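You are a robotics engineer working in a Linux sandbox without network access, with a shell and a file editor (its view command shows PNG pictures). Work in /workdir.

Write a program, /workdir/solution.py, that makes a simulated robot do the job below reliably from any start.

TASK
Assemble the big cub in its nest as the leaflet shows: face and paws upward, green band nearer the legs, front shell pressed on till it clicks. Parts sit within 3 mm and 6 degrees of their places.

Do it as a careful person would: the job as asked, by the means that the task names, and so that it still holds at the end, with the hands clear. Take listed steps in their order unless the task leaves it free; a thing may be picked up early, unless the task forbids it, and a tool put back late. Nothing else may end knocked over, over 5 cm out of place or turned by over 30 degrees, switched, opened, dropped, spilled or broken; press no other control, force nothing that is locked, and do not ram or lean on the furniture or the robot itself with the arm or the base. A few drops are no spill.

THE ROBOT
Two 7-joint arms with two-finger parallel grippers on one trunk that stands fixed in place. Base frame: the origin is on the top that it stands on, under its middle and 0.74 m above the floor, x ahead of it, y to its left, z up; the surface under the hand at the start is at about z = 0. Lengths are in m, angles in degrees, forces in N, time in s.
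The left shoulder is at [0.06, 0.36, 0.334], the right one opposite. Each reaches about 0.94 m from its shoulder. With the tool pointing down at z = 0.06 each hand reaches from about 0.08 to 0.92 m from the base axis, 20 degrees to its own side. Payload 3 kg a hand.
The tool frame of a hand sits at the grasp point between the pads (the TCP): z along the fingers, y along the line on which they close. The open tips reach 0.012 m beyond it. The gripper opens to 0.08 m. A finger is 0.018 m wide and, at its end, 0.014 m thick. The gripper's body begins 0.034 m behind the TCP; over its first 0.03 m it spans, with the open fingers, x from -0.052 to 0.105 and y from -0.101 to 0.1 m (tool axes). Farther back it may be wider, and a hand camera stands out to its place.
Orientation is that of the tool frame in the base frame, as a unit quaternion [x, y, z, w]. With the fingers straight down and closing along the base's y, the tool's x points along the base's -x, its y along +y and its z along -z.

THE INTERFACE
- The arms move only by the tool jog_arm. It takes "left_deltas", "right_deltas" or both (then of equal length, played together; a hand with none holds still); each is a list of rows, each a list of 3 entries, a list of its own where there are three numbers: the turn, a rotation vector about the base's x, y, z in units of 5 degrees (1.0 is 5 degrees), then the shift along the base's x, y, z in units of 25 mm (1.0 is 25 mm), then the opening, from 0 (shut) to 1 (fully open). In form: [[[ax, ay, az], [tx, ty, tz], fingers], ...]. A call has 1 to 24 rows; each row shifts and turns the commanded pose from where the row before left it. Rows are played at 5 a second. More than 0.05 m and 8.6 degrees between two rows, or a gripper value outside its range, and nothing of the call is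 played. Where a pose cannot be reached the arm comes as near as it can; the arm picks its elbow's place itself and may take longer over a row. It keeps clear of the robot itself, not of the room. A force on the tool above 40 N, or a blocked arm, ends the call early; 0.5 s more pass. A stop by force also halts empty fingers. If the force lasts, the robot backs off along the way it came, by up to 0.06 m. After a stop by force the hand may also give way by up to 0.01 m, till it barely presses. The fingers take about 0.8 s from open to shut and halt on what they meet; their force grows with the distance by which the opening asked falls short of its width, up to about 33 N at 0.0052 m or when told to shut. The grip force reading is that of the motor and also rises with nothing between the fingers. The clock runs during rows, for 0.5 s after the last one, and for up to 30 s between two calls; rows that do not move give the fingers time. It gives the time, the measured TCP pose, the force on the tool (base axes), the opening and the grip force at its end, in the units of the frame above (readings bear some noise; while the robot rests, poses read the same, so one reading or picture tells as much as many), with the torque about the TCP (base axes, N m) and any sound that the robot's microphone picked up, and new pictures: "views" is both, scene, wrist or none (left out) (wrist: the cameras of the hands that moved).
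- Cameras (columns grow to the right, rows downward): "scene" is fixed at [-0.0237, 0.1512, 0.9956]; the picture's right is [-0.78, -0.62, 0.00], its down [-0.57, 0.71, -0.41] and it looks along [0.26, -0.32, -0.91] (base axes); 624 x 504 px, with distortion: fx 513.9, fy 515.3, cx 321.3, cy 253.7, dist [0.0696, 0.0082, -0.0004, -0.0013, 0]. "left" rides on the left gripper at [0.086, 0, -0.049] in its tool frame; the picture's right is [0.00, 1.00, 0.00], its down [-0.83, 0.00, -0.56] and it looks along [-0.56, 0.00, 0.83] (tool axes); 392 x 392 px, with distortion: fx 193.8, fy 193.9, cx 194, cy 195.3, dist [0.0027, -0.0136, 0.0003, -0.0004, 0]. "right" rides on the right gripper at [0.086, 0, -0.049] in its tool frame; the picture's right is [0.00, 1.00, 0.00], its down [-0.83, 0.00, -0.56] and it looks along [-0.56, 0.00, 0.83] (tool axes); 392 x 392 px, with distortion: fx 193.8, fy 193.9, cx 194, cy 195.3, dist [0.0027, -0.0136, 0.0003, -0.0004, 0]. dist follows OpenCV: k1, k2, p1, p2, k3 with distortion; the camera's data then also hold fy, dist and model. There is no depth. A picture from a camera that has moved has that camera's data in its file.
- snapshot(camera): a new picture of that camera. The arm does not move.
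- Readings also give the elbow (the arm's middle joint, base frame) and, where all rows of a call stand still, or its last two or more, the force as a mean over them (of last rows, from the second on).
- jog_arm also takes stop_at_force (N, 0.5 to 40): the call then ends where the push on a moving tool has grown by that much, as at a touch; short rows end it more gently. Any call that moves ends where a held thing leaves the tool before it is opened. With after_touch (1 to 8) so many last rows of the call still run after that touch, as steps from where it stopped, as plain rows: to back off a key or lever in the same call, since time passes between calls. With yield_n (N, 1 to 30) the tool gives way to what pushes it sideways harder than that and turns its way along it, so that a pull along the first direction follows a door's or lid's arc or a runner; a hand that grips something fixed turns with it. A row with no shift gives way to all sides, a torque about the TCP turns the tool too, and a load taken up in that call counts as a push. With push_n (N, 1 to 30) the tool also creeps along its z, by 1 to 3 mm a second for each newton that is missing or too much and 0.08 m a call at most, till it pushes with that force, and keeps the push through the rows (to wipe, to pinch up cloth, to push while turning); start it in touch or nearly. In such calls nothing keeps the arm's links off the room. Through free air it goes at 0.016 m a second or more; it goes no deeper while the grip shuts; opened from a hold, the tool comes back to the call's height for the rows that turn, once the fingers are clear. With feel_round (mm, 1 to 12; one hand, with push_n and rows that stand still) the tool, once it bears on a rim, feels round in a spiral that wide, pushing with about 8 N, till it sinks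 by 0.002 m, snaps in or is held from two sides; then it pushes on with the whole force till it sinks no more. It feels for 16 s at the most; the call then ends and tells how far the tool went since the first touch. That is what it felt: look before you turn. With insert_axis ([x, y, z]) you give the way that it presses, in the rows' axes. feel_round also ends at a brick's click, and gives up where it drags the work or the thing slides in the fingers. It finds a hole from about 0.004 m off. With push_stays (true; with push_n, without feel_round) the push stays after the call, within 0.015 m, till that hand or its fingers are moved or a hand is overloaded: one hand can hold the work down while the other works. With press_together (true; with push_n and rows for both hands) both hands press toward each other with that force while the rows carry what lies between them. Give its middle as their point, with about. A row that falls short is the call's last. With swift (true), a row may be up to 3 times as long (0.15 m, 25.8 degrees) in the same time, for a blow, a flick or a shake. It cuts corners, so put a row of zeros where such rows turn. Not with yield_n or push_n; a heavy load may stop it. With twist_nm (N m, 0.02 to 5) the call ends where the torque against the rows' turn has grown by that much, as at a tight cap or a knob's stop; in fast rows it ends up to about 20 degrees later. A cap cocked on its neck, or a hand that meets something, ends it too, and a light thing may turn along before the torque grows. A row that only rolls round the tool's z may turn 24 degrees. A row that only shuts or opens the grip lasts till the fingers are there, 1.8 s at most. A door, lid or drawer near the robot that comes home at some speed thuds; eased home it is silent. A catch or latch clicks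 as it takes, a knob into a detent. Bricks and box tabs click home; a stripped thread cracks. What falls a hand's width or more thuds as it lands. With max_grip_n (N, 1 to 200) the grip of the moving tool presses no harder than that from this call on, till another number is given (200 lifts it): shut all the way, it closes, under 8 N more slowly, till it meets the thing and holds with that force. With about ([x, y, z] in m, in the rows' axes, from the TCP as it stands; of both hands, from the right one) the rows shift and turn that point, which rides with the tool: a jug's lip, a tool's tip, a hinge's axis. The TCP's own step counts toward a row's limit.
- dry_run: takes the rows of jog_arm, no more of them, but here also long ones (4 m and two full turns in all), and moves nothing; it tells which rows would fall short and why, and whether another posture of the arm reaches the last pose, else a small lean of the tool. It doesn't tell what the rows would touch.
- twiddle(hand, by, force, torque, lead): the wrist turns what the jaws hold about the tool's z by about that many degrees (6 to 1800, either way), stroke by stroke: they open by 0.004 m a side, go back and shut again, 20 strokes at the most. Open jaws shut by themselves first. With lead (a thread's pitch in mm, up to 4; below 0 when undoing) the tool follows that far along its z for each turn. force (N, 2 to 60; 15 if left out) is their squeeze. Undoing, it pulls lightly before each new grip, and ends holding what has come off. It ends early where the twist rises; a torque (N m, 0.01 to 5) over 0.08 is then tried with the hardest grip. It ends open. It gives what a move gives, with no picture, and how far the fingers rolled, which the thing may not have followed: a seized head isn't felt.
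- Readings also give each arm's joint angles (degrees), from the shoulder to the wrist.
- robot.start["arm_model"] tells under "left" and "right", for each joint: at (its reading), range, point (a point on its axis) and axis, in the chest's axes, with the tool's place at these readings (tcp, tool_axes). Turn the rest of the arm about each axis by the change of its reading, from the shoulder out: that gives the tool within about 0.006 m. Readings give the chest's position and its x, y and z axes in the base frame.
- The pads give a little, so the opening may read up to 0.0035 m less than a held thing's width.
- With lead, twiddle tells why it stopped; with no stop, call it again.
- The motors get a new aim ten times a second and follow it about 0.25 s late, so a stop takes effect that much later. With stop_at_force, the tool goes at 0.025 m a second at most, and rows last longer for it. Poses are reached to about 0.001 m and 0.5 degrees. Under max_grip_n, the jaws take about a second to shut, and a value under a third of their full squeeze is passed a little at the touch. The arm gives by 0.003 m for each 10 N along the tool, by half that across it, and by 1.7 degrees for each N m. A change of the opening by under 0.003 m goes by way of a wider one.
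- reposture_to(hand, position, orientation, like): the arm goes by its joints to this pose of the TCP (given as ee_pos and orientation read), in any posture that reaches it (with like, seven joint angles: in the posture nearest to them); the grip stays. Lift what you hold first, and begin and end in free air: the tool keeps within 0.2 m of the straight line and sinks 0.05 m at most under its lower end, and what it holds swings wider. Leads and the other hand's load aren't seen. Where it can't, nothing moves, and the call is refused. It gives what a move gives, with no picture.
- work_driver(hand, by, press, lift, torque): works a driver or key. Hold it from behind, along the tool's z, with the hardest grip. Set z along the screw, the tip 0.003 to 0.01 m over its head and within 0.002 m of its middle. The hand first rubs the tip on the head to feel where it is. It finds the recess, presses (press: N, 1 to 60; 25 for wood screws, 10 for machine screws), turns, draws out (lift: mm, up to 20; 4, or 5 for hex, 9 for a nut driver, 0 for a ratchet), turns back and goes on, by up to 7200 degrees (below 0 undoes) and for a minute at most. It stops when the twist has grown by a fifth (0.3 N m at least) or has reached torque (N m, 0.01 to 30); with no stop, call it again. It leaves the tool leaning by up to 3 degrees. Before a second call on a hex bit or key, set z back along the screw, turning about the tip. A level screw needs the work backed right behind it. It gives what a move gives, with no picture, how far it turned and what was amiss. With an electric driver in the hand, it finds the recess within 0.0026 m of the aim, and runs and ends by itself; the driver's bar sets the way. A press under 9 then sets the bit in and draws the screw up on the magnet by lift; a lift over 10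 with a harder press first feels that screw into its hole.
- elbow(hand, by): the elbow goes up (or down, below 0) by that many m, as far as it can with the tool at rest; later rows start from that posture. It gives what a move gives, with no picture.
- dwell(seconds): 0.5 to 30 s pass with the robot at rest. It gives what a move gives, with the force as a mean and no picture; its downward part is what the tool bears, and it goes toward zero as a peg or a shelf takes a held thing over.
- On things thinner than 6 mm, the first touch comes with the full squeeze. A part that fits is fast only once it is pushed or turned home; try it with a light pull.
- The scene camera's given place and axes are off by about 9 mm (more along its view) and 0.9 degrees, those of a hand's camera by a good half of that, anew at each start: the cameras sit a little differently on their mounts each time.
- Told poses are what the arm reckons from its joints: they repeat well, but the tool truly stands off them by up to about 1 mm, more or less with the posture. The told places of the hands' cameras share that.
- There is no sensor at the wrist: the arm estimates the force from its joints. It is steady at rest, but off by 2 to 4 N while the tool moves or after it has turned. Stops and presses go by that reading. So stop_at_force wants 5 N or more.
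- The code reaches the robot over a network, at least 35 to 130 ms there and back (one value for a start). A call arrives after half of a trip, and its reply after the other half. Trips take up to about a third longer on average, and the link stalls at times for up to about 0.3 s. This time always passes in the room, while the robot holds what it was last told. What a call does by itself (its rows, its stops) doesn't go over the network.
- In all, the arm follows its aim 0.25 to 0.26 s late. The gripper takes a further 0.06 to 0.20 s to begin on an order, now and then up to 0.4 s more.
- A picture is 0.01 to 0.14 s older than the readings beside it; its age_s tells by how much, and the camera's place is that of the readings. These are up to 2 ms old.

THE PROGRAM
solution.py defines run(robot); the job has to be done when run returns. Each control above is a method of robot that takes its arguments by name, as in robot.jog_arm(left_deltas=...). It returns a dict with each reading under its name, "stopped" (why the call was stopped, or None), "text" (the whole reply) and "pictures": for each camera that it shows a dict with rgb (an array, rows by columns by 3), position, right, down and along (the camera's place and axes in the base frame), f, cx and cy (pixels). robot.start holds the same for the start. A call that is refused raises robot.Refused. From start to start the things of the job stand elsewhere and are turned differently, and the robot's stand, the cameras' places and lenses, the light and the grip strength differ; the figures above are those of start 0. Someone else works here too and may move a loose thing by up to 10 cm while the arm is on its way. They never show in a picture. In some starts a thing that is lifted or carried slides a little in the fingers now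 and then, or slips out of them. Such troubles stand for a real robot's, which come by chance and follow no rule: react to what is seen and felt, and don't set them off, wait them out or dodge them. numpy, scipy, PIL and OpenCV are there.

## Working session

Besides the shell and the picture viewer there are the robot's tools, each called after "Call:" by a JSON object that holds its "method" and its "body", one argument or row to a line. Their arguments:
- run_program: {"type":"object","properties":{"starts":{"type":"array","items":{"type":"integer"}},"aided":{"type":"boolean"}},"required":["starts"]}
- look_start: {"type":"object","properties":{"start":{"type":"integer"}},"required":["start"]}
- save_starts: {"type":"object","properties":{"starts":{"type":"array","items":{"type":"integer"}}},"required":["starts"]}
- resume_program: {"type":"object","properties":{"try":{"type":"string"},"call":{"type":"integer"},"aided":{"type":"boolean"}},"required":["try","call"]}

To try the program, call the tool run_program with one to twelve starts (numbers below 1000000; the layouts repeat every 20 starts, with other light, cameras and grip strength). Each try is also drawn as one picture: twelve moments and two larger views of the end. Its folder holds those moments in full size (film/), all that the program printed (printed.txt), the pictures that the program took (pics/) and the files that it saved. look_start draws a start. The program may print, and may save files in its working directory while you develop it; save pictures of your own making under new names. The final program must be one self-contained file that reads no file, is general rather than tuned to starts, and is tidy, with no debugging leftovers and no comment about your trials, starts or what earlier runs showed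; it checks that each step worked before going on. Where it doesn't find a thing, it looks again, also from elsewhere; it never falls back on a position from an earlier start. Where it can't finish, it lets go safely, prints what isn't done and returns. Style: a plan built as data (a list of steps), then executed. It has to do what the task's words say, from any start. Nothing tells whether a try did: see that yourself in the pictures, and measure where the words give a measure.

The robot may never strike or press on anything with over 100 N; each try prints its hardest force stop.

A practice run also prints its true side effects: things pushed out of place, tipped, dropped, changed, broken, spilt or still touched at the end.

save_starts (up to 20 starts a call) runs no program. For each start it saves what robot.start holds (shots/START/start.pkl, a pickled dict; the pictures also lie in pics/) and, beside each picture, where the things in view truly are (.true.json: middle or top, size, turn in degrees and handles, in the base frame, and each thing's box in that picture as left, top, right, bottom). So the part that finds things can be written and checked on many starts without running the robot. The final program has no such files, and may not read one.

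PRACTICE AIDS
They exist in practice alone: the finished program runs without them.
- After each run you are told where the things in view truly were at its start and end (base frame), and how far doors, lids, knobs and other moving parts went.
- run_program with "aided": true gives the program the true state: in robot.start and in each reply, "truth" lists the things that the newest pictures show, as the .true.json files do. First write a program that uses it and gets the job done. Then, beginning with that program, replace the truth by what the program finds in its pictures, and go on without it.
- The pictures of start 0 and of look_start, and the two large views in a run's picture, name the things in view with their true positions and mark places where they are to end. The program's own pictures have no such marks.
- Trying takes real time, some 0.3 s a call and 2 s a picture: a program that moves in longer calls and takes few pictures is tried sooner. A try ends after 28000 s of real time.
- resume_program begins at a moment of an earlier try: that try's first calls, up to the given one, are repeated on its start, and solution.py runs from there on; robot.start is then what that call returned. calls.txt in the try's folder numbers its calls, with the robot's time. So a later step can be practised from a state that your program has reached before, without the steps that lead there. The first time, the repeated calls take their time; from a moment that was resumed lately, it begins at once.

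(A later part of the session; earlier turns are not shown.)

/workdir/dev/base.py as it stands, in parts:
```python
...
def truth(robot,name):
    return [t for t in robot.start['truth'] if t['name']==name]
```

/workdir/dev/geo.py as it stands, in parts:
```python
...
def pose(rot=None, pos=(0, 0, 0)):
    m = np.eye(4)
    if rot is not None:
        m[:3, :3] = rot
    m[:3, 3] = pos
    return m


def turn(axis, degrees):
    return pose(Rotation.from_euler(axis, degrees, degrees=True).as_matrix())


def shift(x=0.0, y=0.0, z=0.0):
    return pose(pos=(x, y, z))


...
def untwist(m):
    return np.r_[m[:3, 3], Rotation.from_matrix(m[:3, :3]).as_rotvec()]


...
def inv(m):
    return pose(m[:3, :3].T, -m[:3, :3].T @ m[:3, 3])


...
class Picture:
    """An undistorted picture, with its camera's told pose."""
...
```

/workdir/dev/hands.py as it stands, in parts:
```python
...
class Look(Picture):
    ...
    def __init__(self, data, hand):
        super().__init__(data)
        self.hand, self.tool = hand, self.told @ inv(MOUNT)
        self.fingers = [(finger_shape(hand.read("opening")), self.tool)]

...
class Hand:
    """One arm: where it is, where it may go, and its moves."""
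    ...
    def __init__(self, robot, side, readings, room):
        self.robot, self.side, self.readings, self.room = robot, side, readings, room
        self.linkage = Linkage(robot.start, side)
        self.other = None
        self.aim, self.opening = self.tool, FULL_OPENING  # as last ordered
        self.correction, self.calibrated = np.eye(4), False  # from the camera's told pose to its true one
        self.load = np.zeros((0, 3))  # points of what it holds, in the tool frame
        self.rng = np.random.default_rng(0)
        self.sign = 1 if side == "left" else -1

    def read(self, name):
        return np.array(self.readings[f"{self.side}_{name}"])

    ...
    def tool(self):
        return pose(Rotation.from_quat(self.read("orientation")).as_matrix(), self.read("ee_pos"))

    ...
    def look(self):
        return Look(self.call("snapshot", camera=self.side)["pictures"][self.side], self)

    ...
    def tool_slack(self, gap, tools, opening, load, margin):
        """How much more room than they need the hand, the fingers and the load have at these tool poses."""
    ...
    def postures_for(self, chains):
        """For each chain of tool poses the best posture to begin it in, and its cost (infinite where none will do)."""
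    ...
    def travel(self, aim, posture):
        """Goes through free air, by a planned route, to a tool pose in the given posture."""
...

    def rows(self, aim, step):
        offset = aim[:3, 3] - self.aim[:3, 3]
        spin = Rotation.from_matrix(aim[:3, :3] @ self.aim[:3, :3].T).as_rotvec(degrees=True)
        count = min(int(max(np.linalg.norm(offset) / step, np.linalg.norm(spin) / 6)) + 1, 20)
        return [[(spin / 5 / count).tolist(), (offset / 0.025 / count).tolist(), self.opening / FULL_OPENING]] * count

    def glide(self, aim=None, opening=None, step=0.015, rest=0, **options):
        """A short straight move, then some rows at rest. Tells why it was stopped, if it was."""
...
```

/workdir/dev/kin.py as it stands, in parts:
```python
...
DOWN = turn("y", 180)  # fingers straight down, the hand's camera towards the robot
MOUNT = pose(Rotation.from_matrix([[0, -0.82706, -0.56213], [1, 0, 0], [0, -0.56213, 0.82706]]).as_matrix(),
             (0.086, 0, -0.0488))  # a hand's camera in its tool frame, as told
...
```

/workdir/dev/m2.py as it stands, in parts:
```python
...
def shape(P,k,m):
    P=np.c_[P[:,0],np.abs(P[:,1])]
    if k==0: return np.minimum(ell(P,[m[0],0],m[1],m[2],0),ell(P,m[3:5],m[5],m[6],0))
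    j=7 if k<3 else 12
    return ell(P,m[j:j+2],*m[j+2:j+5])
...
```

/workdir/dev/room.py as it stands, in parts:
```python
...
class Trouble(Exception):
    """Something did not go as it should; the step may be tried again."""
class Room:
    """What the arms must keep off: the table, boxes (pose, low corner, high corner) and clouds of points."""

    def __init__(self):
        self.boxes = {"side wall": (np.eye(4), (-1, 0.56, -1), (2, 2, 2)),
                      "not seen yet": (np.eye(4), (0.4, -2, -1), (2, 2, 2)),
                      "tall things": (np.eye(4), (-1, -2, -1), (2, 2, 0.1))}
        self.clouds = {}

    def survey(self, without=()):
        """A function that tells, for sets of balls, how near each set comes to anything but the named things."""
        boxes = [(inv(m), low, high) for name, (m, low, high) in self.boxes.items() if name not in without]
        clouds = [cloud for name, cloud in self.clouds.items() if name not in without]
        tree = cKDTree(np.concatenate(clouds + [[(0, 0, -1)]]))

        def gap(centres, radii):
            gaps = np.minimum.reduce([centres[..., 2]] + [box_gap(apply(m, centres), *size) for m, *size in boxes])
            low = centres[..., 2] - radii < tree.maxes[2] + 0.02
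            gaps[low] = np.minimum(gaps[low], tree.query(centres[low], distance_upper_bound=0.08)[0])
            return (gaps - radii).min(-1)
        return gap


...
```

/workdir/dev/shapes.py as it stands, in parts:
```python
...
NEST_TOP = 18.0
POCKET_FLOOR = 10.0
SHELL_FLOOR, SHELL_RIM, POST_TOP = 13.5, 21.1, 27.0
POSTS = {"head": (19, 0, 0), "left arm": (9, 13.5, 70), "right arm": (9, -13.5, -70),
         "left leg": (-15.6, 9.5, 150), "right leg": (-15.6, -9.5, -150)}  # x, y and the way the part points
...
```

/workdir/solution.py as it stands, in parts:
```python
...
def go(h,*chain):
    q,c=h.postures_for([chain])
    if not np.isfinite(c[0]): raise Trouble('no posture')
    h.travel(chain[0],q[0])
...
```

View /workdir/v.png

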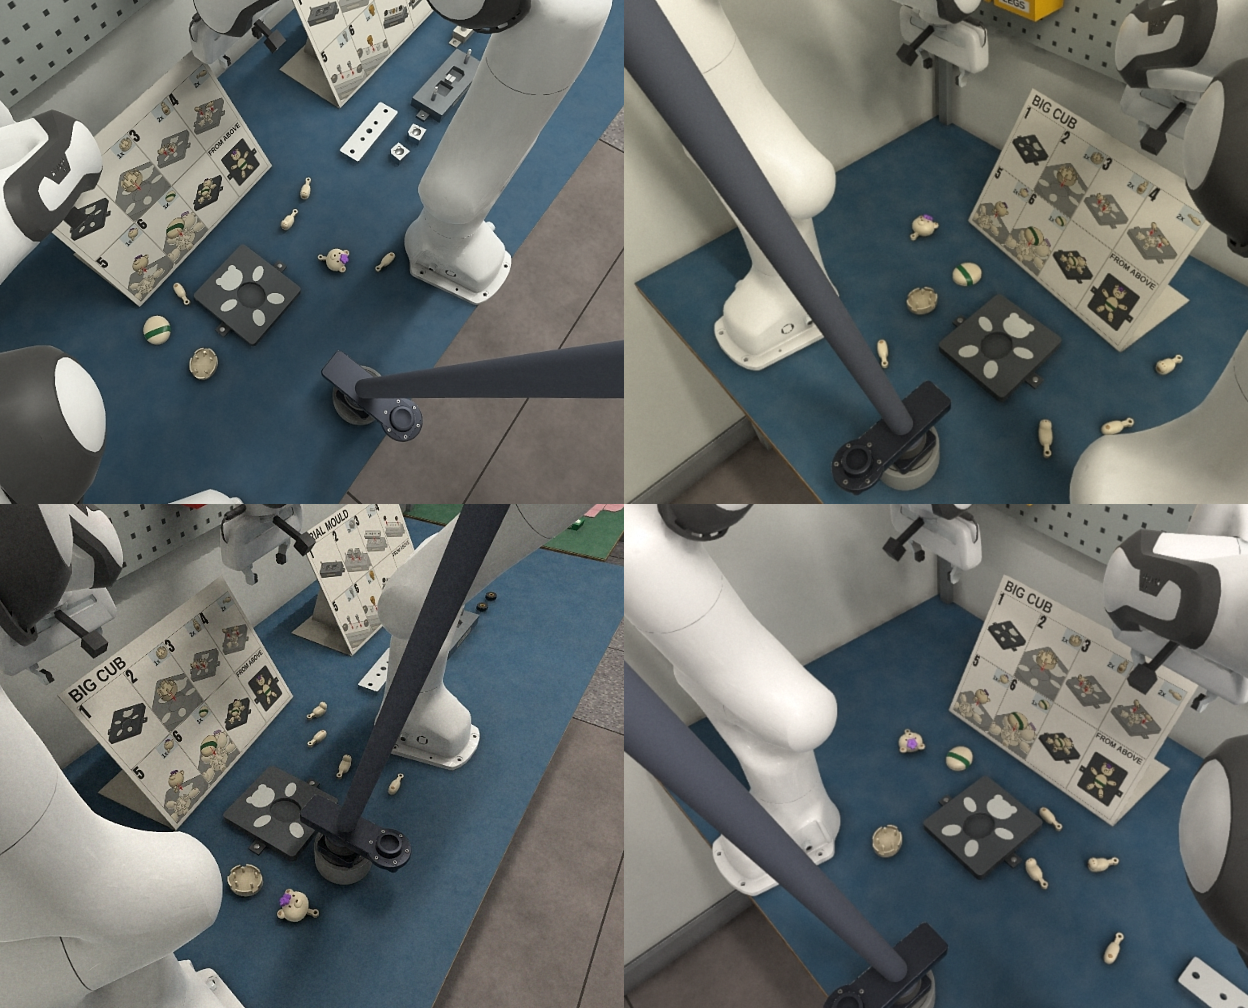

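```bash
cd /workdir && python3 - <<'EOF'
import pickle,numpy as np,json,glob
T=pickle.load(open('dev/truth.pkl','rb'))
for n in range(20):
    s=pickle.load(open(f'shots/{n}/start.pkl','rb'))
    print(n,s['left_ee_pos'],s['right_ee_pos'],[ (x['name'],x['centre'],x['size'],x['yaw']) for x in T[n] if not any(k in x['name'] for k in('shell','cub'))])
EOF
cat dev/t1.py | head -50
```

```text
0 [0.5596, 0.1063, 0.2602] [0.5659, -0.346, 0.2487] [('top plate', [0.345, -0.495, 0.007], [0.17, 0.052, 0.014], -87.0), ('trial mould leaflet', [0.539, -0.72, 0.133], [0.42, 0.193, 0.265], -90.0), ('cavity insert', [0.255, -0.487, 0.011], [0.034, 0.034, 0.022], -96.0), ('cavity insert', [0.255, -0.555, 0.011], [0.034, 0.034, 0.022], -82.0)]
1 [0.5099, 0.2316, 0.2459] [0.4459, -0.1916, 0.2464] [('top plate', [0.295, -0.445, 0.007], [0.17, 0.052, 0.014], -87.0)]
2 [0.5392, 0.1861, 0.2976] [0.5327, -0.3277, 0.3316] [('top plate', [0.345, -0.495, 0.007], [0.17, 0.052, 0.014], -87.0)]
3 [0.5225, 0.1852, 0.3147] [0.4538, -0.1717, 0.3319] [('top plate', [0.345, -0.445, 0.007], [0.17, 0.052, 0.014], -87.0)]
4 [0.452, 0.3288, 0.3244] [0.5203, -0.1571, 0.3001] []
5 [0.5525, 0.2053, 0.2811] [0.4958, -0.2692, 0.2805] [('trial mould leaflet', [0.489, -0.67, 0.133], [0.42, 0.193, 0.265], -90.0)]
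6 [0.5044, 0.4219, 0.2795] [0.538, -0.0482, 0.3116] []
7 [0.505, 0.2423, 0.2477] [0.4726, -0.1101, 0.2674] [('top plate', [0.345, -0.395, 0.007], [0.17, 0.052, 0.014], -87.0)]
8 [0.5546, 0.111, 0.3043] [0.4515, -0.3288, 0.3212] [('top plate', [0.345, -0.495, 0.007], [0.17, 0.052, 0.014], -87.0), ('cavity insert', [0.255, -0.487, 0.011], [0.034, 0.034, 0.022], -96.0), ('cavity insert', [0.255, -0.555, 0.011], [0.034, 0.034, 0.022], -82.0)]
9 [0.5631, 0.3663, 0.2776] [0.5404, -0.0889, 0.2491] [('top plate', [0.345, -0.395, 0.007], [0.17, 0.052, 0.014], -87.0)]
10 [0.5428, 0.1743, 0.2772] [0.5368, -0.2222, 0.3059] [('top plate', [0.345, -0.495, 0.007], [0.17, 0.052, 0.014], -87.0)]
11 [0.4756, 0.2912, 0.3353] [0.5077, -0.1369, 0.3434] []
12 [0.4899, 0.4593, 0.3066] [0.4842, -0.0315, 0.3433] []
13 [0.4882, 0.3063, 0.3435] [0.4744, -0.1022, 0.2553] [('top plate', [0.295, -0.395, 0.007], [0.17, 0.052, 0.014], -87.0)]
14 [0.5623, 0.1882, 0.269] [0.4546, -0.1698, 0.2634] [('top plate', [0.345, -0.445, 0.007], [0.17, 0.052, 0.014], -87.0)]
15 [0.4799, 0.0716, 0.2742] [0.3738, -0.3094, 0.3006] [('top plate', [0.195, -0.495, 0.007], [0.17, 0.052, 0.014], -87.0)]
16 [0.5242, 0.1962, 0.312] [0.4774, -0.2483, 0.2788] [('top plate', [0.295, -0.445, 0.007], [0.17, 0.052, 0.014], -87.0), ('cavity insert', [0.205, -0.437, 0.011], [0.034, 0.034, 0.022], -96.0)]
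17 [0.5122, 0.2254, 0.2909] [0.5308, -0.1777, 0.2687] []
18 [0.5161, 0.2156, 0.2442] [0.5491, -0.1692, 0.3246] []
19 [0.5305, 0.3606, 0.3127] [0.4771, -0.0904, 0.3056] [('top plate', [0.345, -0.395, 0.007], [0.17, 0.052, 0.014], -87.0)]
from hands import *
import pickle,time
class Fake:
    Refused=KeyError
    def __init__(s,n): s.start=pickle.load(open(f'../shots/{n}/start.pkl','rb'))
    def reposture_to(s,hand,position,like,orientation):
        print('  rep',np.round(position,3),np.round(like)); return {hand+'_ee_pos':position,hand+'_orientation':orientation,hand+'_joint angles':like,'stopped':None}
r=Fake(6); rd=dict(r.start); room=Room(); L,R=[Hand(r,s,rd,room) for s in('left','right')]; L.other,R.other=R,L
for h in(L,R):
    M=flat(0.33,0.36*h.sign,0,0.55)@DOWN; q,ok=h.linkage.solve(M,[0,-40,0,130,0,90,0]); h.call('reposture_to',hand=h.side,position=M[:3,3].tolist(),like=q[0],orientation=[0,1,0,0])
del room.boxes['tall things']; room.boxes['not seen yet']=(np.eye(4),(0.5,-2,-1),(2,2,2))
for h,x,y,yaw in((L,0.24,0.03,0),(L,0.24,0.03,70),(L,0.24,0.03,150),(L,0.167,-0.136,43),(L,0.22,0.196,-14),(L,0.22,0.0,-14),(L,0.0,-0.194,94),(R,0.093,0.162,56)):
    t=time.time(); ch=[[flat(x,y,yaw,z)@DOWN for z in(0.05,0.013)]]
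    q,c=h.postures_for(ch); print(h.side,x,y,yaw,q.round(),c,time.time()-t); t=time.time()
    if np.isfinite(c[0]):
        try: h.travel(ch[0][0],q[0])
        except Trouble as e: print(e)
    print(time.time()-t)
```

```bash
cd /workdir && python3 - <<'EOF'
import re
s=open('dev/room.py').read()
old=s[s.index('    def __init__(self):'):s.index('    def survey(')]
new='''    def __init__(self):
        self.boxes = {"side wall": (np.eye(4), (-1, 0.56, -1), (2, 2, 2)),
                      "other work": (np.eye(4), (-1, -2, -1), (2, -0.5, 0.12)),
                      "parts not seen yet": (np.eye(4), (-1, -2, -1), (2, 2, 0.05))}
        self.clouds = {}
        self.set_leaflet(shift(0.29), 2.0)

    def set_leaflet(self, place, half_width):
        """The leaflet, by the middle of its lower edge, and what stands behind and beside it."""
        edge = place[0, 3]
        self.boxes.update({"leaflet": (place @ turn("y", LEAFLET_LEAN), (0, -half_width, 0), (0.1, half_width, 0.315)),
                           "other leaflet": (shift(edge - 0.02) @ turn("y", LEAFLET_LEAN), (0, -2, 0), (0.3, -0.4, 0.315)),
                           "shelves": (np.eye(4), (edge + 0.13, -2, 0.34), (2, 2, 2)),
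                           "back wall": (np.eye(4), (edge + 0.23, -2, -1), (2, 2, 2))})

'''
s=s.replace(old,new)
open('dev/room.py','w').write(s)
s=open('dev/shapes.py').read()
s=s.replace('POCKET_FLOOR = 10.0\n','POCKET_FLOOR = 10.0\nLEAFLET_LEAN = 32.0\n')
open('dev/shapes.py','w').write(s)
s=open('dev/hands.py').read()
s=s.replace('''    def rows(self, aim, step):''','''    def go(self, aims, extra_costs=0):
        """Travels to the cheapest of some tool poses that it can get to."""
        aims, gap = np.array(aims), self.room.survey()
        free = self.tool_slack(gap, aims, self.opening, self.load, self.CLEAR) > 0
        if free.any():
            postures, costs = self.postures_for(aims[free, None])
            costs = costs + np.broadcast_to(extra_costs, free.shape)[free]
            for best in np.argsort(costs)[:min(3, np.isfinite(costs).sum())]:
                try:
                    return self.travel(aims[free][best], postures[best])
                except Trouble as trouble:
                    print(trouble)
        raise Trouble(f"the {self.side} hand could not get where it should")

    def park(self):
        if np.linalg.norm(self.tool[:3, 3] - self.home[:3, 3]) > 0.07:
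            self.go([shift(x, 0, z) @ self.home for x, z in ((0, 0), (-0.02, 0.04), (0.03, -0.04))], (0, 50, 50))

    def gaze(self, eye, target):
        """A picture taken from one point towards another."""
        along = np.subtract(target, eye) / np.linalg.norm(np.subtract(target, eye))
        right = np.cross(along, (1, 0, 0))
        right /= np.linalg.norm(right)
        camera = pose(np.stack([right, np.cross(along, right), along], 1), eye)
        rolls = np.array([0, 25, -25, 55, -55, 90, -90, 135, -135, 180])
        self.other.park()
        self.go([camera @ turn("z", roll) @ inv(MOUNT) for roll in rolls], 0.5 * np.abs(rolls))
        return self.look()

    def rows(self, aim, step):''')
s=s.replace('''        self.sign = 1 if side == "left" else -1
''','''        self.home = shift(0.3, 0.36 if side == "left" else -0.36, 0.5) @ DOWN
''')
open('dev/hands.py','w').write(s)
EOF
cat > dev/e12.py <<'EOF'
import pickle
def run(robot):
    room=Room(); now=dict(robot.start); L,R=[Hand(robot,s,now,room) for s in('left','right')]; L.other,R.other=R,L
    LOG=[]
    def log(h,tag):
        p=dict(h.readings['pictures'][h.side]); p.update(tag=tag,side=h.side,opening=float(h.read('opening')),truth=h.readings.get('truth')); LOG.append(p)
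    for h in (L,R):
        x,y,z=h.tool[:3,3]
        h.glide(shift(-0.02,0,0.03)@h.aim)
        print(h.glide(shift(0.3,y,0.42)@DOWN,opening=0,step=0.025),h.tool[:3,3],h.posture)
    for h in (L,R): h.park()
    for h,eye,t in ((L,(0.17,0.15,0.38),(0.25,0.17,0)),(R,(0.17,-0.15,0.38),(0.25,-0.15,0))):
        try: h.gaze(eye,t); log(h,'survey'); print(h.side,h.tool[:3,3],h.posture)
        except Trouble as e: print(e)
    pickle.dump(LOG,open('log.pkl','wb'))
EOF
dev/mk.sh geo.py kin.py shapes.py room.py hands.py see.py e12.py; python3 -c "
import solution as s,numpy as np
al=np.array([0,0,-1.]);r=np.cross(al,(1,0,0));c=s.pose(np.stack([r,np.cross(al,r),al],1));print((c@s.inv(s.MOUNT)).round(2))"
```

```text
[[ 0.83  0.    0.56 -0.04]
 [ 0.   -1.    0.    0.  ]
 [ 0.56  0.   -0.83 -0.09]
 [ 0.    0.    0.    1.  ]]
```

Call:
{"method": "run_program", "body": {
  "starts": [0,1,2,3,4,5,6,7,8,9],
  "aided": true
}}

```text
start 0: the program ran to its end; ended at 34 s after 23 calls; force stops 0; side effects: none; picture: runs/014_start0/film.png
truly, at the start (base frame, m): back shell middle [0.269, 0.138, 0.014], turned -148.0 degrees; big cub arm middle [0.404, 0.064, 0.009], turned -106.0 degrees; big cub arm middle [0.122, -0.251, 0.009], turned 173.0 degrees; big cub leg middle [0.342, -0.203, 0.014], turned 7.0 degrees; big cub leg middle [0.364, -0.286, 0.014], turned 27.0 degrees; big cub head middle [0.211, -0.186, 0.018], turned 117.0 degrees; front shell middle [0.391, 0.147, 0.009], turned -118.0 degrees; big cub leaflet middle [0.554, -0.072, 0.133], turned -88.0 degrees; top plate middle [0.345, -0.495, 0.007], turned -87.0 degrees; trial mould leaflet middle [0.539, -0.72, 0.133], turned -90.0 degrees; cavity insert middle [0.255, -0.487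, 0.011], turned -96.0 degrees; cavity insert middle [0.255, -0.555, 0.011], turned -82.0 degrees
truly, at the end (base frame, m): back shell middle [0.269, 0.138, 0.014], turned -148.0 degrees; big cub arm middle [0.404, 0.064, 0.009], turned -106.0 degrees; big cub arm middle [0.122, -0.251, 0.009], turned 173.0 degrees; big cub leg middle [0.342, -0.203, 0.014], turned 7.0 degrees; big cub leg middle [0.364, -0.286, 0.014], turned 27.0 degrees; big cub head middle [0.211, -0.186, 0.018], turned 117.0 degrees; front shell middle [0.391, 0.147, 0.009], turned -118.0 degrees; big cub leaflet middle [0.554, -0.072, 0.133], turned -88.0 degrees
None [0.2989 0.1064 0.4201] [ 30.5 -39.9  12.7 141.5   8.2  77.4  38.7]
None [ 0.299  -0.3451  0.4201] [  2.2 -60.8   0.9 153.1   0.7  87.6   2.7]
left [0.1883 0.1106 0.2906] [ 73.8 -22.9   2.2 148.3 -17.8  89.5  -5.2]
right [ 0.1885 -0.1065  0.2934] [121.5 -33.2 -42.2 147.1 -30.7  96.8  11.7]

start 1: the program ran to its end; ended at 33 s after 22 calls; force stops 0; side effects: none; picture: runs/014_start1/film.png
truly, at the start (base frame, m): back shell middle [0.257, 0.204, 0.014], turned -46.0 degrees; big cub arm middle [0.277, -0.219, 0.009], turned -24.0 degrees; big cub arm middle [0.115, -0.084, 0.009], turned 39.0 degrees; big cub leg middle [0.199, -0.157, 0.014], turned 41.0 degrees; big cub leg middle [0.361, -0.16, 0.014], turned -87.0 degrees; big cub head middle [0.25, 0.318, 0.018], turned 89.0 degrees; front shell middle [0.362, 0.121, 0.009], turned -99.0 degrees; big cub leaflet middle [0.519, 0.067, 0.133], turned -89.0 degrees; top plate middle [0.295, -0.445, 0.007], turned -87.0 degrees
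truly, at the end (base frame, m): back shell middle [0.257, 0.204, 0.014], turned -46.0 degrees; big cub arm middle [0.277, -0.219, 0.009], turned -24.0 degrees; big cub arm middle [0.115, -0.084, 0.009], turned 39.0 degrees; big cub leg middle [0.199, -0.157, 0.014], turned 41.0 degrees; big cub leg middle [0.361, -0.16, 0.014], turned -87.0 degrees; big cub head middle [0.25, 0.318, 0.018], turned 89.0 degrees; front shell middle [0.362, 0.121, 0.009], turned -99.0 degrees; big cub leaflet middle [0.519, 0.067, 0.133], turned -89.0 degrees; cavity insert middle [0.205, -0.437, 0.011], turned -96.0 degrees
None [0.2991 0.2312 0.4202] [  4.5 -57.   16.3 149.9  13.6  85.8  12.5]
None [ 0.2997 -0.1914  0.4203] [ 20.6 -50.8  10.5 148.    8.2  82.1  26.2]
left [0.1883 0.1108 0.2916] [ 73.4 -23.    2.6 148.3 -17.6  89.6  -5.6]
right [ 0.1884 -0.1065  0.2931] [121.7 -33.2 -42.5 147.1 -30.7  96.7  12.1]

start 2: the program ran to its end; ended at 34 s after 22 calls; force stops 0; side effects: none; picture: runs/014_start2/film.png
truly, at the start (base frame, m): back shell middle [0.155, 0.099, 0.014], turned -65.0 degrees; big cub arm middle [0.223, -0.103, 0.009], turned 90.0 degrees; big cub arm middle [0.142, -0.016, 0.009], turned 113.0 degrees; big cub leg middle [0.36, -0.156, 0.014], turned 169.0 degrees; big cub leg middle [0.253, -0.251, 0.014], turned -128.0 degrees; front shell middle [0.379, 0.121, 0.009], turned 2.0 degrees; big cub leaflet middle [0.548, -0.095, 0.133], turned -83.0 degrees; top plate middle [0.345, -0.495, 0.007], turned -87.0 degrees
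truly, at the end (base frame, m): back shell middle [0.155, 0.099, 0.014], turned -65.0 degrees; big cub arm middle [0.223, -0.103, 0.009], turned 90.0 degrees; big cub arm middle [0.142, -0.016, 0.009], turned 113.0 degrees; big cub leg middle [0.36, -0.156, 0.014], turned 169.0 degrees; big cub leg middle [0.253, -0.251, 0.014], turned -128.0 degrees; big cub head middle [0.279, 0.244, 0.018], turned 108.0 degrees; front shell middle [0.379, 0.121, 0.009], turned 2.0 degrees; big cub leaflet middle [0.548, -0.095, 0.133], turned -83.0 degrees
None [0.2991 0.1863 0.4195] [ 22.1 -50.1  10.1 147.8   7.7  81.8  27.7]
None [ 0.2996 -0.3277  0.4195] [  2.1 -60.7   3.7 153.2   3.2  87.2   3.8]
left [0.188  0.1108 0.291 ] [ 73.8 -23.    2.3 148.4 -17.7  89.5  -5.3]
right [ 0.1882 -0.1063  0.2927] [121.6 -33.  -42.3 147.1 -30.7  96.7  11.7]

start 3: the program ran to its end; ended at 35 s after 23 calls; force stops 0; side effects: none; picture: runs/014_start3/film.png
truly, at the start (base frame, m): back shell middle [0.149, 0.113, 0.014], turned -91.0 degrees; big cub arm middle [0.271, -0.173, 0.009], turned 112.0 degrees; big cub arm middle [0.19, -0.062, 0.009], turned -103.0 degrees; big cub leg middle [0.342, -0.176, 0.014], turned 130.0 degrees; big cub leg middle [0.39, -0.301, 0.014], turned 134.0 degrees; big cub head middle [0.311, 0.31, 0.018], turned 167.0 degrees; front shell middle [0.365, 0.205, 0.009], turned -95.0 degrees; big cub leaflet middle [0.556, -0.021, 0.133], turned -101.0 degrees; top plate middle [0.345, -0.445, 0.007], turned -87.0 degrees
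truly, at the end (base frame, m): back shell middle [0.149, 0.113, 0.014], turned -91.0 degrees; big cub arm middle [0.271, -0.173, 0.009], turned 112.0 degrees; big cub arm middle [0.19, -0.062, 0.009], turned -103.0 degrees; big cub leg middle [0.342, -0.176, 0.014], turned 130.0 degrees; big cub leg middle [0.39, -0.301, 0.014], turned 134.0 degrees; big cub head middle [0.311, 0.31, 0.018], turned 167.0 degrees; front shell middle [0.365, 0.205, 0.009], turned -95.0 degrees; big cub leaflet middle [0.556, -0.021, 0.133], turned -101.0 degrees; cavity insert middle [0.255, -0.437, 0.011], turned -96.0 degrees
None [0.2991 0.1853 0.4196] [ 22.3 -49.9  10.  147.7   7.7  81.7  27.9]
None [ 0.2998 -0.1719  0.42  ] [ 54.6 -48.5 -12.1 146.6  -9.2  81.3  48. ]
left [0.1885 0.1108 0.2906] [ 73.6 -22.9   2.3 148.3 -17.6  89.5  -5.5]
right [ 0.1881 -0.1062  0.2928] [121.4 -33.1 -42.2 147.2 -30.6  96.6  11.9]

start 4: the program ran to its end; ended at 32 s after 22 calls; force stops 0; side effects: none; picture: runs/014_start4/film.png
truly, at the start (base frame, m): back shell middle [0.153, 0.162, 0.014], turned -81.0 degrees; big cub arm middle [0.152, -0.167, 0.009], turned 26.0 degrees; big cub arm middle [0.318, -0.062, 0.009], turned 67.0 degrees; big cub leg middle [0.308, -0.125, 0.014], turned 65.0 degrees; big cub leg middle [0.238, -0.125, 0.014], turned -89.0 degrees; big cub head middle [0.111, 0.012, 0.018], turned 156.0 degrees; front shell middle [0.319, 0.201, 0.009], turned -114.0 degrees; big cub leaflet middle [0.487, 0.09, 0.133], turned -91.0 degrees
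truly, at the end (base frame, m): back shell middle [0.153, 0.162, 0.014], turned -81.0 degrees; big cub arm middle [0.152, -0.167, 0.009], turned 26.0 degrees; big cub arm middle [0.318, -0.062, 0.009], turned 67.0 degrees; big cub leg middle [0.308, -0.125, 0.014], turned 65.0 degrees; big cub leg middle [0.238, -0.125, 0.014], turned -89.0 degrees; big cub head middle [0.111, 0.012, 0.018], turned 156.0 degrees; front shell middle [0.319, 0.201, 0.009], turned -114.0 degrees; big cub leaflet middle [0.487, 0.09, 0.133], turned -91.0 degrees; cavity insert middle [0.205, -0.437, 0.011], turned -96.0 degrees
None [0.3    0.329  0.4197] [  4.3 -60.4   1.9 153.    1.8  87.4   5. ]
None [ 0.2991 -0.1568  0.4195] [ 25.4 -46.6  11.3 145.8   8.2  80.   31.8]
left [0.1883 0.1105 0.291 ] [ 73.5 -22.9   2.5 148.2 -17.6  89.6  -5.3]
right [ 0.1883 -0.1065  0.2934] [121.6 -33.3 -42.2 147.2 -30.9  96.7  11.9]

start 5: the program ran to its end; ended at 32 s after 22 calls; force stops 0; side effects: none; picture: runs/014_start5/film.png
truly, at the start (base frame, m): back shell middle [0.125, 0.179, 0.014], turned -89.0 degrees; big cub arm middle [0.087, -0.032, 0.009], turned 15.0 degrees; big cub leg middle [0.335, -0.112, 0.014], turned -135.0 degrees; big cub leg middle [0.376, -0.179, 0.014], turned -129.0 degrees; big cub head middle [0.201, 0.375, 0.018], turned 63.0 degrees; front shell middle [0.331, 0.187, 0.009], turned -96.0 degrees; big cub leaflet middle [0.507, 0.123, 0.133], turned -96.0 degrees; trial mould leaflet middle [0.489, -0.67, 0.133], turned -90.0 degrees
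truly, at the end (base frame, m): back shell middle [0.125, 0.179, 0.014], turned -89.0 degrees; big cub arm middle [0.087, -0.032, 0.009], turned 15.0 degrees; big cub arm middle [0.224, -0.243, 0.009], turned 38.0 degrees; big cub leg middle [0.335, -0.112, 0.014], turned -135.0 degrees; big cub leg middle [0.376, -0.179, 0.014], turned -129.0 degrees; big cub head middle [0.201, 0.375, 0.018], turned 63.0 degrees; front shell middle [0.331, 0.187, 0.009], turned -96.0 degrees; cavity insert middle [0.205, -0.437, 0.011], turned -96.0 degrees; big cub leaflet middle [0.507, 0.123, 0.133], turned -96.0 degrees
None [0.2999 0.2053 0.4195] [ 19.7 -51.9   9.5 148.7   7.3  82.9  24.8]
None [ 0.2997 -0.2691  0.4202] [ 10.  -57.9   7.3 151.6   6.1  85.9  13.6]
left [0.1882 0.1106 0.2909] [ 73.7 -22.9   2.3 148.3 -17.6  89.5  -5.2]
right [ 0.1887 -0.1062  0.2935] [121.5 -33.3 -42.  147.3 -31.   96.6  11.9]

start 6: the program ran to its end; ended at 34 s after 23 calls; force stops 0; side effects: none; picture: runs/014_start6/film.png
truly, at the start (base frame, m): back shell middle [0.22, 0.196, 0.014], turned -104.0 degrees; big cub arm middle [0.265, -0.2, 0.009], turned 63.0 degrees; big cub arm middle [0.093, 0.162, 0.009], turned -34.0 degrees; big cub leg middle [0.167, -0.136, 0.014], turned -47.0 degrees; big cub leg middle [0.422, -0.199, 0.014], turned 76.0 degrees; big cub head middle [0.351, 0.338, 0.018], turned -83.0 degrees; front shell middle [0.332, 0.187, 0.009], turned -105.0 degrees; big cub leaflet middle [0.512, 0.069, 0.133], turned -98.0 degrees
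truly, at the end (base frame, m): back shell middle [0.22, 0.196, 0.014], turned -104.0 degrees; big cub arm middle [0.265, -0.2, 0.009], turned 63.0 degrees; big cub arm middle [0.093, 0.162, 0.009], turned -34.0 degrees; big cub leg middle [0.167, -0.136, 0.014], turned -47.0 degrees; big cub leg middle [0.422, -0.199, 0.014], turned 76.0 degrees; big cub head middle [0.351, 0.338, 0.018], turned -83.0 degrees; front shell middle [0.332, 0.187, 0.009], turned -105.0 degrees; big cub leaflet middle [0.512, 0.069, 0.133], turned -98.0 degrees; cavity insert middle [0.205, -0.437, 0.011], turned -96.0 degrees
None [0.2989 0.4217 0.4192] [-10.8 -59.4  -2.4 152.7  -2.1  86.6 -12. ]
None [ 0.2995 -0.0476  0.4201] [ 35.7 -31.   13.9 135.1   7.1  75.3  46. ]
left [0.1881 0.111  0.2908] [ 73.8 -23.    2.1 148.3 -17.6  89.6  -5.2]
right [ 0.189  -0.1061  0.2933] [121.9 -33.2 -42.7 147.  -30.8  96.8  11.8]

start 7: the program ran to its end; ended at 36 s after 23 calls; force stops 0; side effects: none; picture: runs/014_start7/film.png
truly, at the start (base frame, m): back shell middle [0.259, 0.25, 0.014], turned 68.0 degrees; big cub arm middle [0.205, 0.009, 0.009], turned 56.0 degrees; big cub leg middle [0.232, -0.097, 0.014], turned -79.0 degrees; big cub leg middle [0.39, -0.187, 0.014], turned 130.0 degrees; big cub head middle [0.241, 0.348, 0.018], turned 150.0 degrees; front shell middle [0.4, 0.273, 0.009], turned -98.0 degrees; big cub leaflet middle [0.55, -0.031, 0.133], turned -95.0 degrees; top plate middle [0.345, -0.395, 0.007], turned -87.0 degrees
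truly, at the end (base frame, m): back shell middle [0.259, 0.25, 0.014], turned 68.0 degrees; big cub arm middle [0.205, 0.009, 0.009], turned 56.0 degrees; big cub arm middle [0.228, -0.18, 0.009], turned 107.0 degrees; big cub leg middle [0.232, -0.097, 0.014], turned -79.0 degrees; big cub leg middle [0.39, -0.187, 0.014], turned 130.0 degrees; big cub head middle [0.241, 0.348, 0.018], turned 150.0 degrees; front shell middle [0.4, 0.273, 0.009], turned -98.0 degrees; cavity insert middle [0.255, -0.387, 0.011], turned -96.0 degrees; big cub leaflet middle [0.55, -0.031, 0.133], turned -95.0 degrees; top plate middle [0.345, -0.395, 0.007], turned -87.0 degrees
None [0.2994 0.243  0.4198] [  6.3 -57.   13.4 150.4  11.4  85.9  12.7]
None [ 0.2997 -0.1105  0.4196] [ 32.1 -40.   11.  141.8   7.1  77.5  39.2]
left [0.1883 0.1104 0.291 ] [ 73.4 -22.8   2.5 148.2 -17.5  89.6  -5.4]
right [ 0.1884 -0.1061  0.2932] [121.7 -33.3 -42.3 147.2 -30.8  96.7  11.8]

start 8: the program ran to its end; ended at 35 s after 23 calls; force stops 0; side effects: none; picture: runs/014_start8/film.png
truly, at the start (base frame, m): back shell middle [0.259, 0.142, 0.014], turned -59.0 degrees; big cub arm middle [0.096, -0.234, 0.009], turned 162.0 degrees; big cub arm middle [0.291, -0.291, 0.009], turned -109.0 degrees; big cub leg middle [0.216, -0.154, 0.014], turned -113.0 degrees; big cub leg middle [0.403, -0.269, 0.014], turned 136.0 degrees; big cub head middle [0.175, 0.012, 0.018], turned 156.0 degrees; front shell middle [0.357, 0.162, 0.009], turned -110.0 degrees; big cub leaflet middle [0.532, 0.054, 0.133], turned -97.0 degrees; top plate middle [0.345, -0.495, 0.007], turned -87.0 degrees; cavity insert middle [0.255, -0.487, 0.011], turned -96.0 degrees; cavity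 insert middle [0.255, -0.555, 0.011], turned -82.0 degrees
truly, at the end (base frame, m): back shell middle [0.259, 0.142, 0.014], turned -59.0 degrees; big cub arm middle [0.096, -0.234, 0.009], turned 162.0 degrees; big cub arm middle [0.291, -0.291, 0.009], turned -109.0 degrees; big cub leg middle [0.216, -0.154, 0.014], turned -113.0 degrees; big cub leg middle [0.403, -0.269, 0.014], turned 136.0 degrees; big cub head middle [0.175, 0.012, 0.018], turned 156.0 degrees; front shell middle [0.357, 0.162, 0.009], turned -110.0 degrees; big cub leaflet middle [0.532, 0.054, 0.133], turned -97.0 degrees
None [0.2997 0.1116 0.42  ] [ 29.8 -40.5  12.7 141.9   8.2  77.7  38.1]
None [ 0.3001 -0.3285  0.4207] [  2.  -60.5   3.6 152.9   3.1  87.5   3.7]
left [0.1888 0.1113 0.2913] [ 73.1 -23.    2.8 148.3 -17.6  89.5  -5.6]
right [ 0.188  -0.106   0.2933] [121.4 -33.1 -42.1 147.2 -30.7  96.6  11.9]

start 9: the program ran to its end; ended at 36 s after 23 calls; force stops 0; side effects: none; picture: runs/014_start9/film.png
truly, at the start (base frame, m): back shell middle [0.265, 0.204, 0.014], turned -78.0 degrees; big cub arm middle [0.406, 0.01, 0.009], turned -139.0 degrees; big cub arm middle [0.394, -0.098, 0.009], turned 93.0 degrees; big cub leg middle [0.237, -0.058, 0.014], turned -148.0 degrees; big cub leg middle [0.315, -0.062, 0.014], turned -52.0 degrees; big cub head middle [0.181, 0.189, 0.018], turned 164.0 degrees; front shell middle [0.354, 0.222, 0.009], turned -104.0 degrees; big cub leaflet middle [0.575, 0.107, 0.133], turned -91.0 degrees; top plate middle [0.345, -0.395, 0.007], turned -87.0 degrees
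truly, at the end (base frame, m): back shell middle [0.265, 0.204, 0.014], turned -78.0 degrees; big cub arm middle [0.406, 0.01, 0.009], turned -139.0 degrees; big cub arm middle [0.394, -0.098, 0.009], turned 93.0 degrees; big cub leg middle [0.237, -0.058, 0.014], turned -148.0 degrees; big cub leg middle [0.315, -0.062, 0.014], turned -52.0 degrees; big cub head middle [0.181, 0.189, 0.018], turned 164.0 degrees; front shell middle [0.354, 0.222, 0.009], turned -104.0 degrees; cavity insert middle [0.255, -0.387, 0.011], turned -96.0 degrees; top plate middle [0.345, -0.395, 0.007], turned -87.0 degrees
None [0.2994 0.3666 0.4195] [ -1.2 -61.1  -0.3 153.4  -0.3  87.3  -1.3]
None [ 0.3002 -0.0893  0.42  ] [ 64.  -37.1 -12.3 139.8  -7.7  76.5  56.1]
left [0.1884 0.1109 0.2905] [ 73.7 -22.8   2.1 148.2 -17.5  89.6  -5.4]
right [ 0.1883 -0.1061  0.2932] [121.8 -33.3 -42.4 147.1 -30.9  96.8  12. ]
```

```bash
cd /workdir && sed -i 's/right = np.cross(along, (1, 0, 0))/right = np.cross((1, 0, 0), along)/' dev/hands.py && sed -i 's/print(h.glide(shift(0.3,y,0.42)@DOWN,opening=0,step=0.025),h.tool\[:3,3\],h.posture)/h.glide(shift(0.3,y,0.42)@DOWN,opening=0,step=0.025)/; s/; print(h.side,h.tool\[:3,3\],h.posture)//' dev/e12.py && dev/mk.sh geo.py kin.py shapes.py room.py hands.py see.py e12.py; python3 - <<'EOF'
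import pickle,numpy as np,cv2
ims=[]
for n in (0,3,5,9):
    for p in pickle.load(open(f'/workdir/runs/014_start{n}/log.pkl','rb')): ims.append(p['rgb'])
cv2.imwrite('/workdir/v.png',np.vstack([np.hstack(ims[:4]),np.hstack(ims[4:])])[...,::-1])
EOF
```

```text
(no output)
```

View /workdir/v.png

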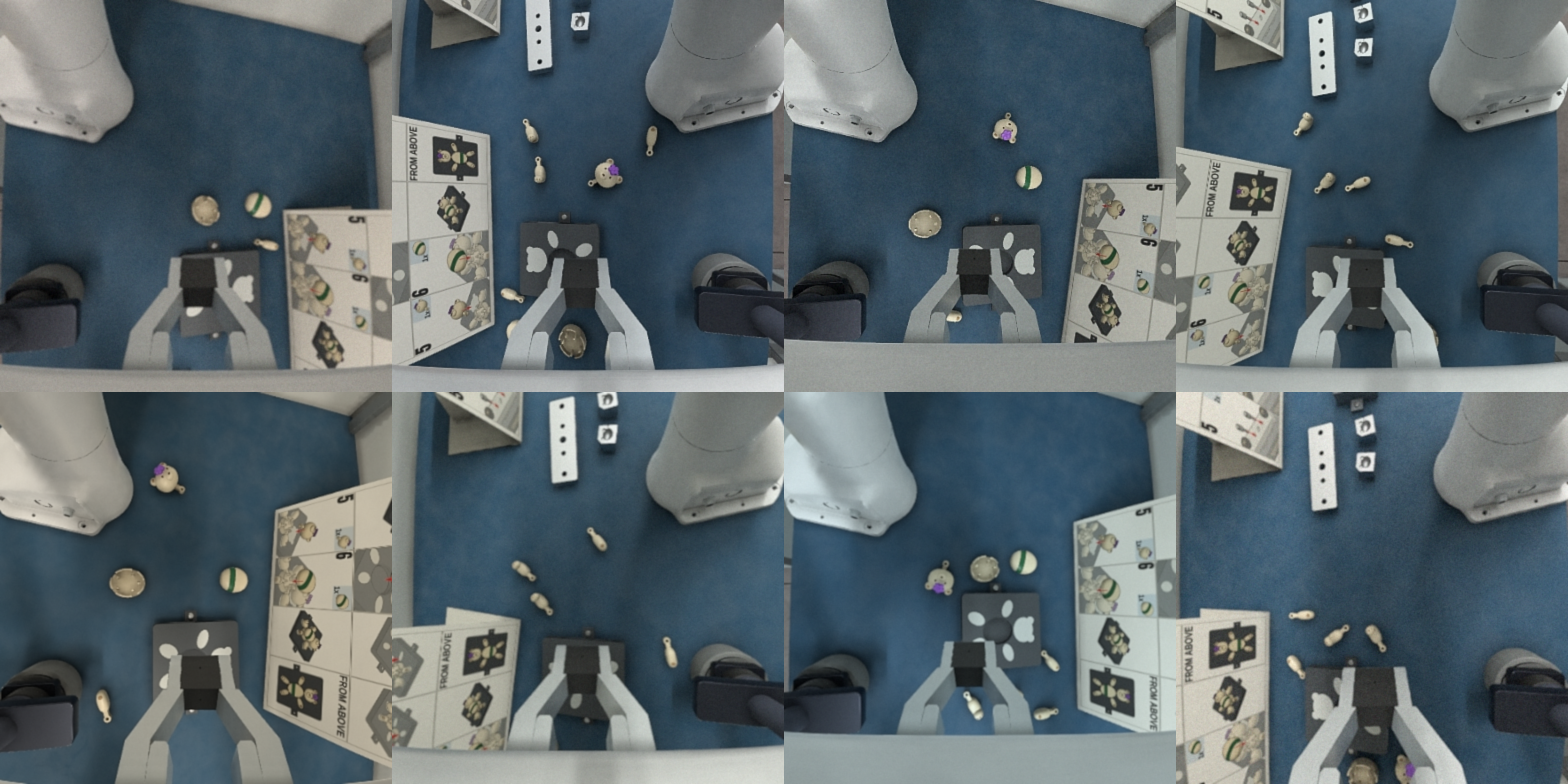

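```bash
cd /workdir/dev && python3 - <<'EOF'
from hands import *
import pickle
np.set_printoptions(suppress=True,linewidth=170)
for n in range(20):
    s=pickle.load(open(f'../shots/{n}/start.pkl','rb'))
    out=[]
    for side in('left','right'):
        p=s['pictures'][side]; T=pose(Rotation.from_quat(s[side+'_orientation']).as_matrix(),s[side+'_ee_pos']); M=inv(T)@Picture(p).told
        out+= [(M[:3,3]*1000).round(1),np.degrees(untwist(inv(MOUNT)@M)[3:]).round(1),round(p['f']),round(p['cx']),round(p['cy']),p['rgb'].shape[:2]]
    print(n,*out)
EOF
```

```text
0 [ 85.7   0.5 -48.3] [ 0.  -0.1  0.1] 194 194 195 (392, 392) [ 86.9  -0.3 -49.3] [ 0.  -0.1  0. ] 194 194 195 (392, 392)
1 [ 86.6  -0.1 -48.5] [ 0. -0.  0.] 194 194 195 (392, 392) [ 85.2  -0.4 -49.3] [ 0.1  0.  -0. ] 194 194 195 (392, 392)
2 [ 86.2   0.1 -48.7] [-0.   0.2  0. ] 194 194 195 (392, 392) [ 85.5  -0.6 -49. ] [-0.   0.1  0. ] 194 194 195 (392, 392)
3 [ 86.3   0.2 -48.2] [-0.1  0.  -0.1] 194 194 195 (392, 392) [ 86.4  -0.9 -49.2] [-0.1  0.  -0.1] 194 194 195 (392, 392)
4 [ 85.9   0.2 -48.7] [0.1 0.  0. ] 194 194 195 (392, 392) [ 86.3  -0.7 -49.1] [0.1 0.1 0. ] 194 194 195 (392, 392)
5 [ 85.3   0.2 -48.4] [-0.  -0.   0.1] 194 194 195 (392, 392) [ 86.8   0.6 -49.5] [-0.  0.  0.] 194 194 195 (392, 392)
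6 [ 86.3  -0.2 -48.4] [ 0.  -0.   0.1] 194 194 195 (392, 392) [ 86.3  -1.  -49.1] [0.1 0.  0.1] 194 194 195 (392, 392)
7 [ 86.5   0.2 -48.5] [-0.   0.1 -0. ] 194 194 195 (392, 392) [ 85.5  -0.4 -48.9] [0.  0.  0.1] 194 194 195 (392, 392)
8 [ 85.8   0.3 -48.5] [-0.  -0.   0.1] 194 194 195 (392, 392) [ 86.8  -0.5 -49.2] [0.  0.  0.1] 194 194 195 (392, 392)
9 [ 85.5   0.  -48.4] [ 0. -0.  0.] 194 194 195 (392, 392) [ 86.1   1.  -48.9] [-0. -0.  0.] 194 194 195 (392, 392)
10 [ 85.6  -0.2 -48.5] [-0.   0.  -0.1] 194 194 195 (392, 392) [ 85.8   0.7 -49.2] [ 0.   0.  -0.1] 194 194 195 (392, 392)
11 [ 86.4   0.1 -49.1] [-0.   0.1  0.1] 194 194 195 (392, 392) [ 85.2  -0.3 -49. ] [-0.   0.   0.1] 194 194 195 (392, 392)
12 [ 85.5   0.2 -48.5] [ 0.1 -0.  -0.1] 194 194 195 (392, 392) [ 86.4   0.5 -49.1] [ 0.  -0.1  0. ] 194 194 195 (392, 392)
13 [ 85.7   0.6 -48.6] [-0.1  0.  -0. ] 194 194 195 (392, 392) [ 86.7  -0.4 -49.2] [-0.1  0.  -0.1] 194 194 195 (392, 392)
14 [ 85.8  -0.3 -48.4] [-0. -0.  0.] 194 194 195 (392, 392) [ 85.9   0.8 -49. ] [-0.   0.1 -0. ] 194 194 195 (392, 392)
15 [ 86.4  -0.2 -48.7] [-0.  0. -0.] 194 194 195 (392, 392) [ 85.4  -0.6 -49.1] [-0.1 -0.  -0.1] 194 194 195 (392, 392)
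16 [ 86.3   0.1 -48.3] [-0.1  0.   0. ] 194 194 195 (392, 392) [ 85.4  -0.4 -49.5] [-0.  0. -0.] 194 194 195 (392, 392)
17 [ 86.5  -0.4 -48.7] [ 0.1  0.  -0. ] 194 194 195 (392, 392) [ 85.3  -0.2 -49.2] [ 0.   0.  -0.1] 194 194 195 (392, 392)
18 [ 86.2   0.  -48.5] [0.  0.  0.1] 194 194 195 (392, 392) [ 84.9  -0.5 -49.4] [0.1 0.  0.1] 194 194 195 (392, 392)
19 [ 85.8   0.6 -48.6] [-0. -0.  0.] 194 194 195 (392, 392) [ 86.7  -0.2 -49.3] [ 0.  0. -0.] 194 194 195 (392, 392)
```

```bash
cd /workdir && python3 - <<'EOF'
s=open('dev/e12.py').read()
s=s.replace("((L,(0.17,0.15,0.38),(0.25,0.17,0)),(R,(0.17,-0.15,0.38),(0.25,-0.15,0)))","((L,(0.17,0.12,0.4),(0.27,0.12,0)),(R,(0.17,-0.1,0.4),(0.27,-0.1,0)))")
s=s.replace("truth=h.readings.get('truth'))","truth=h.readings.get('truth'),tool=h.tool,posture=h.posture)")
open('dev/e12.py','w').write(s)
EOF
dev/mk.sh geo.py kin.py shapes.py room.py hands.py see.py e12.py
```

```text
(no output)
```

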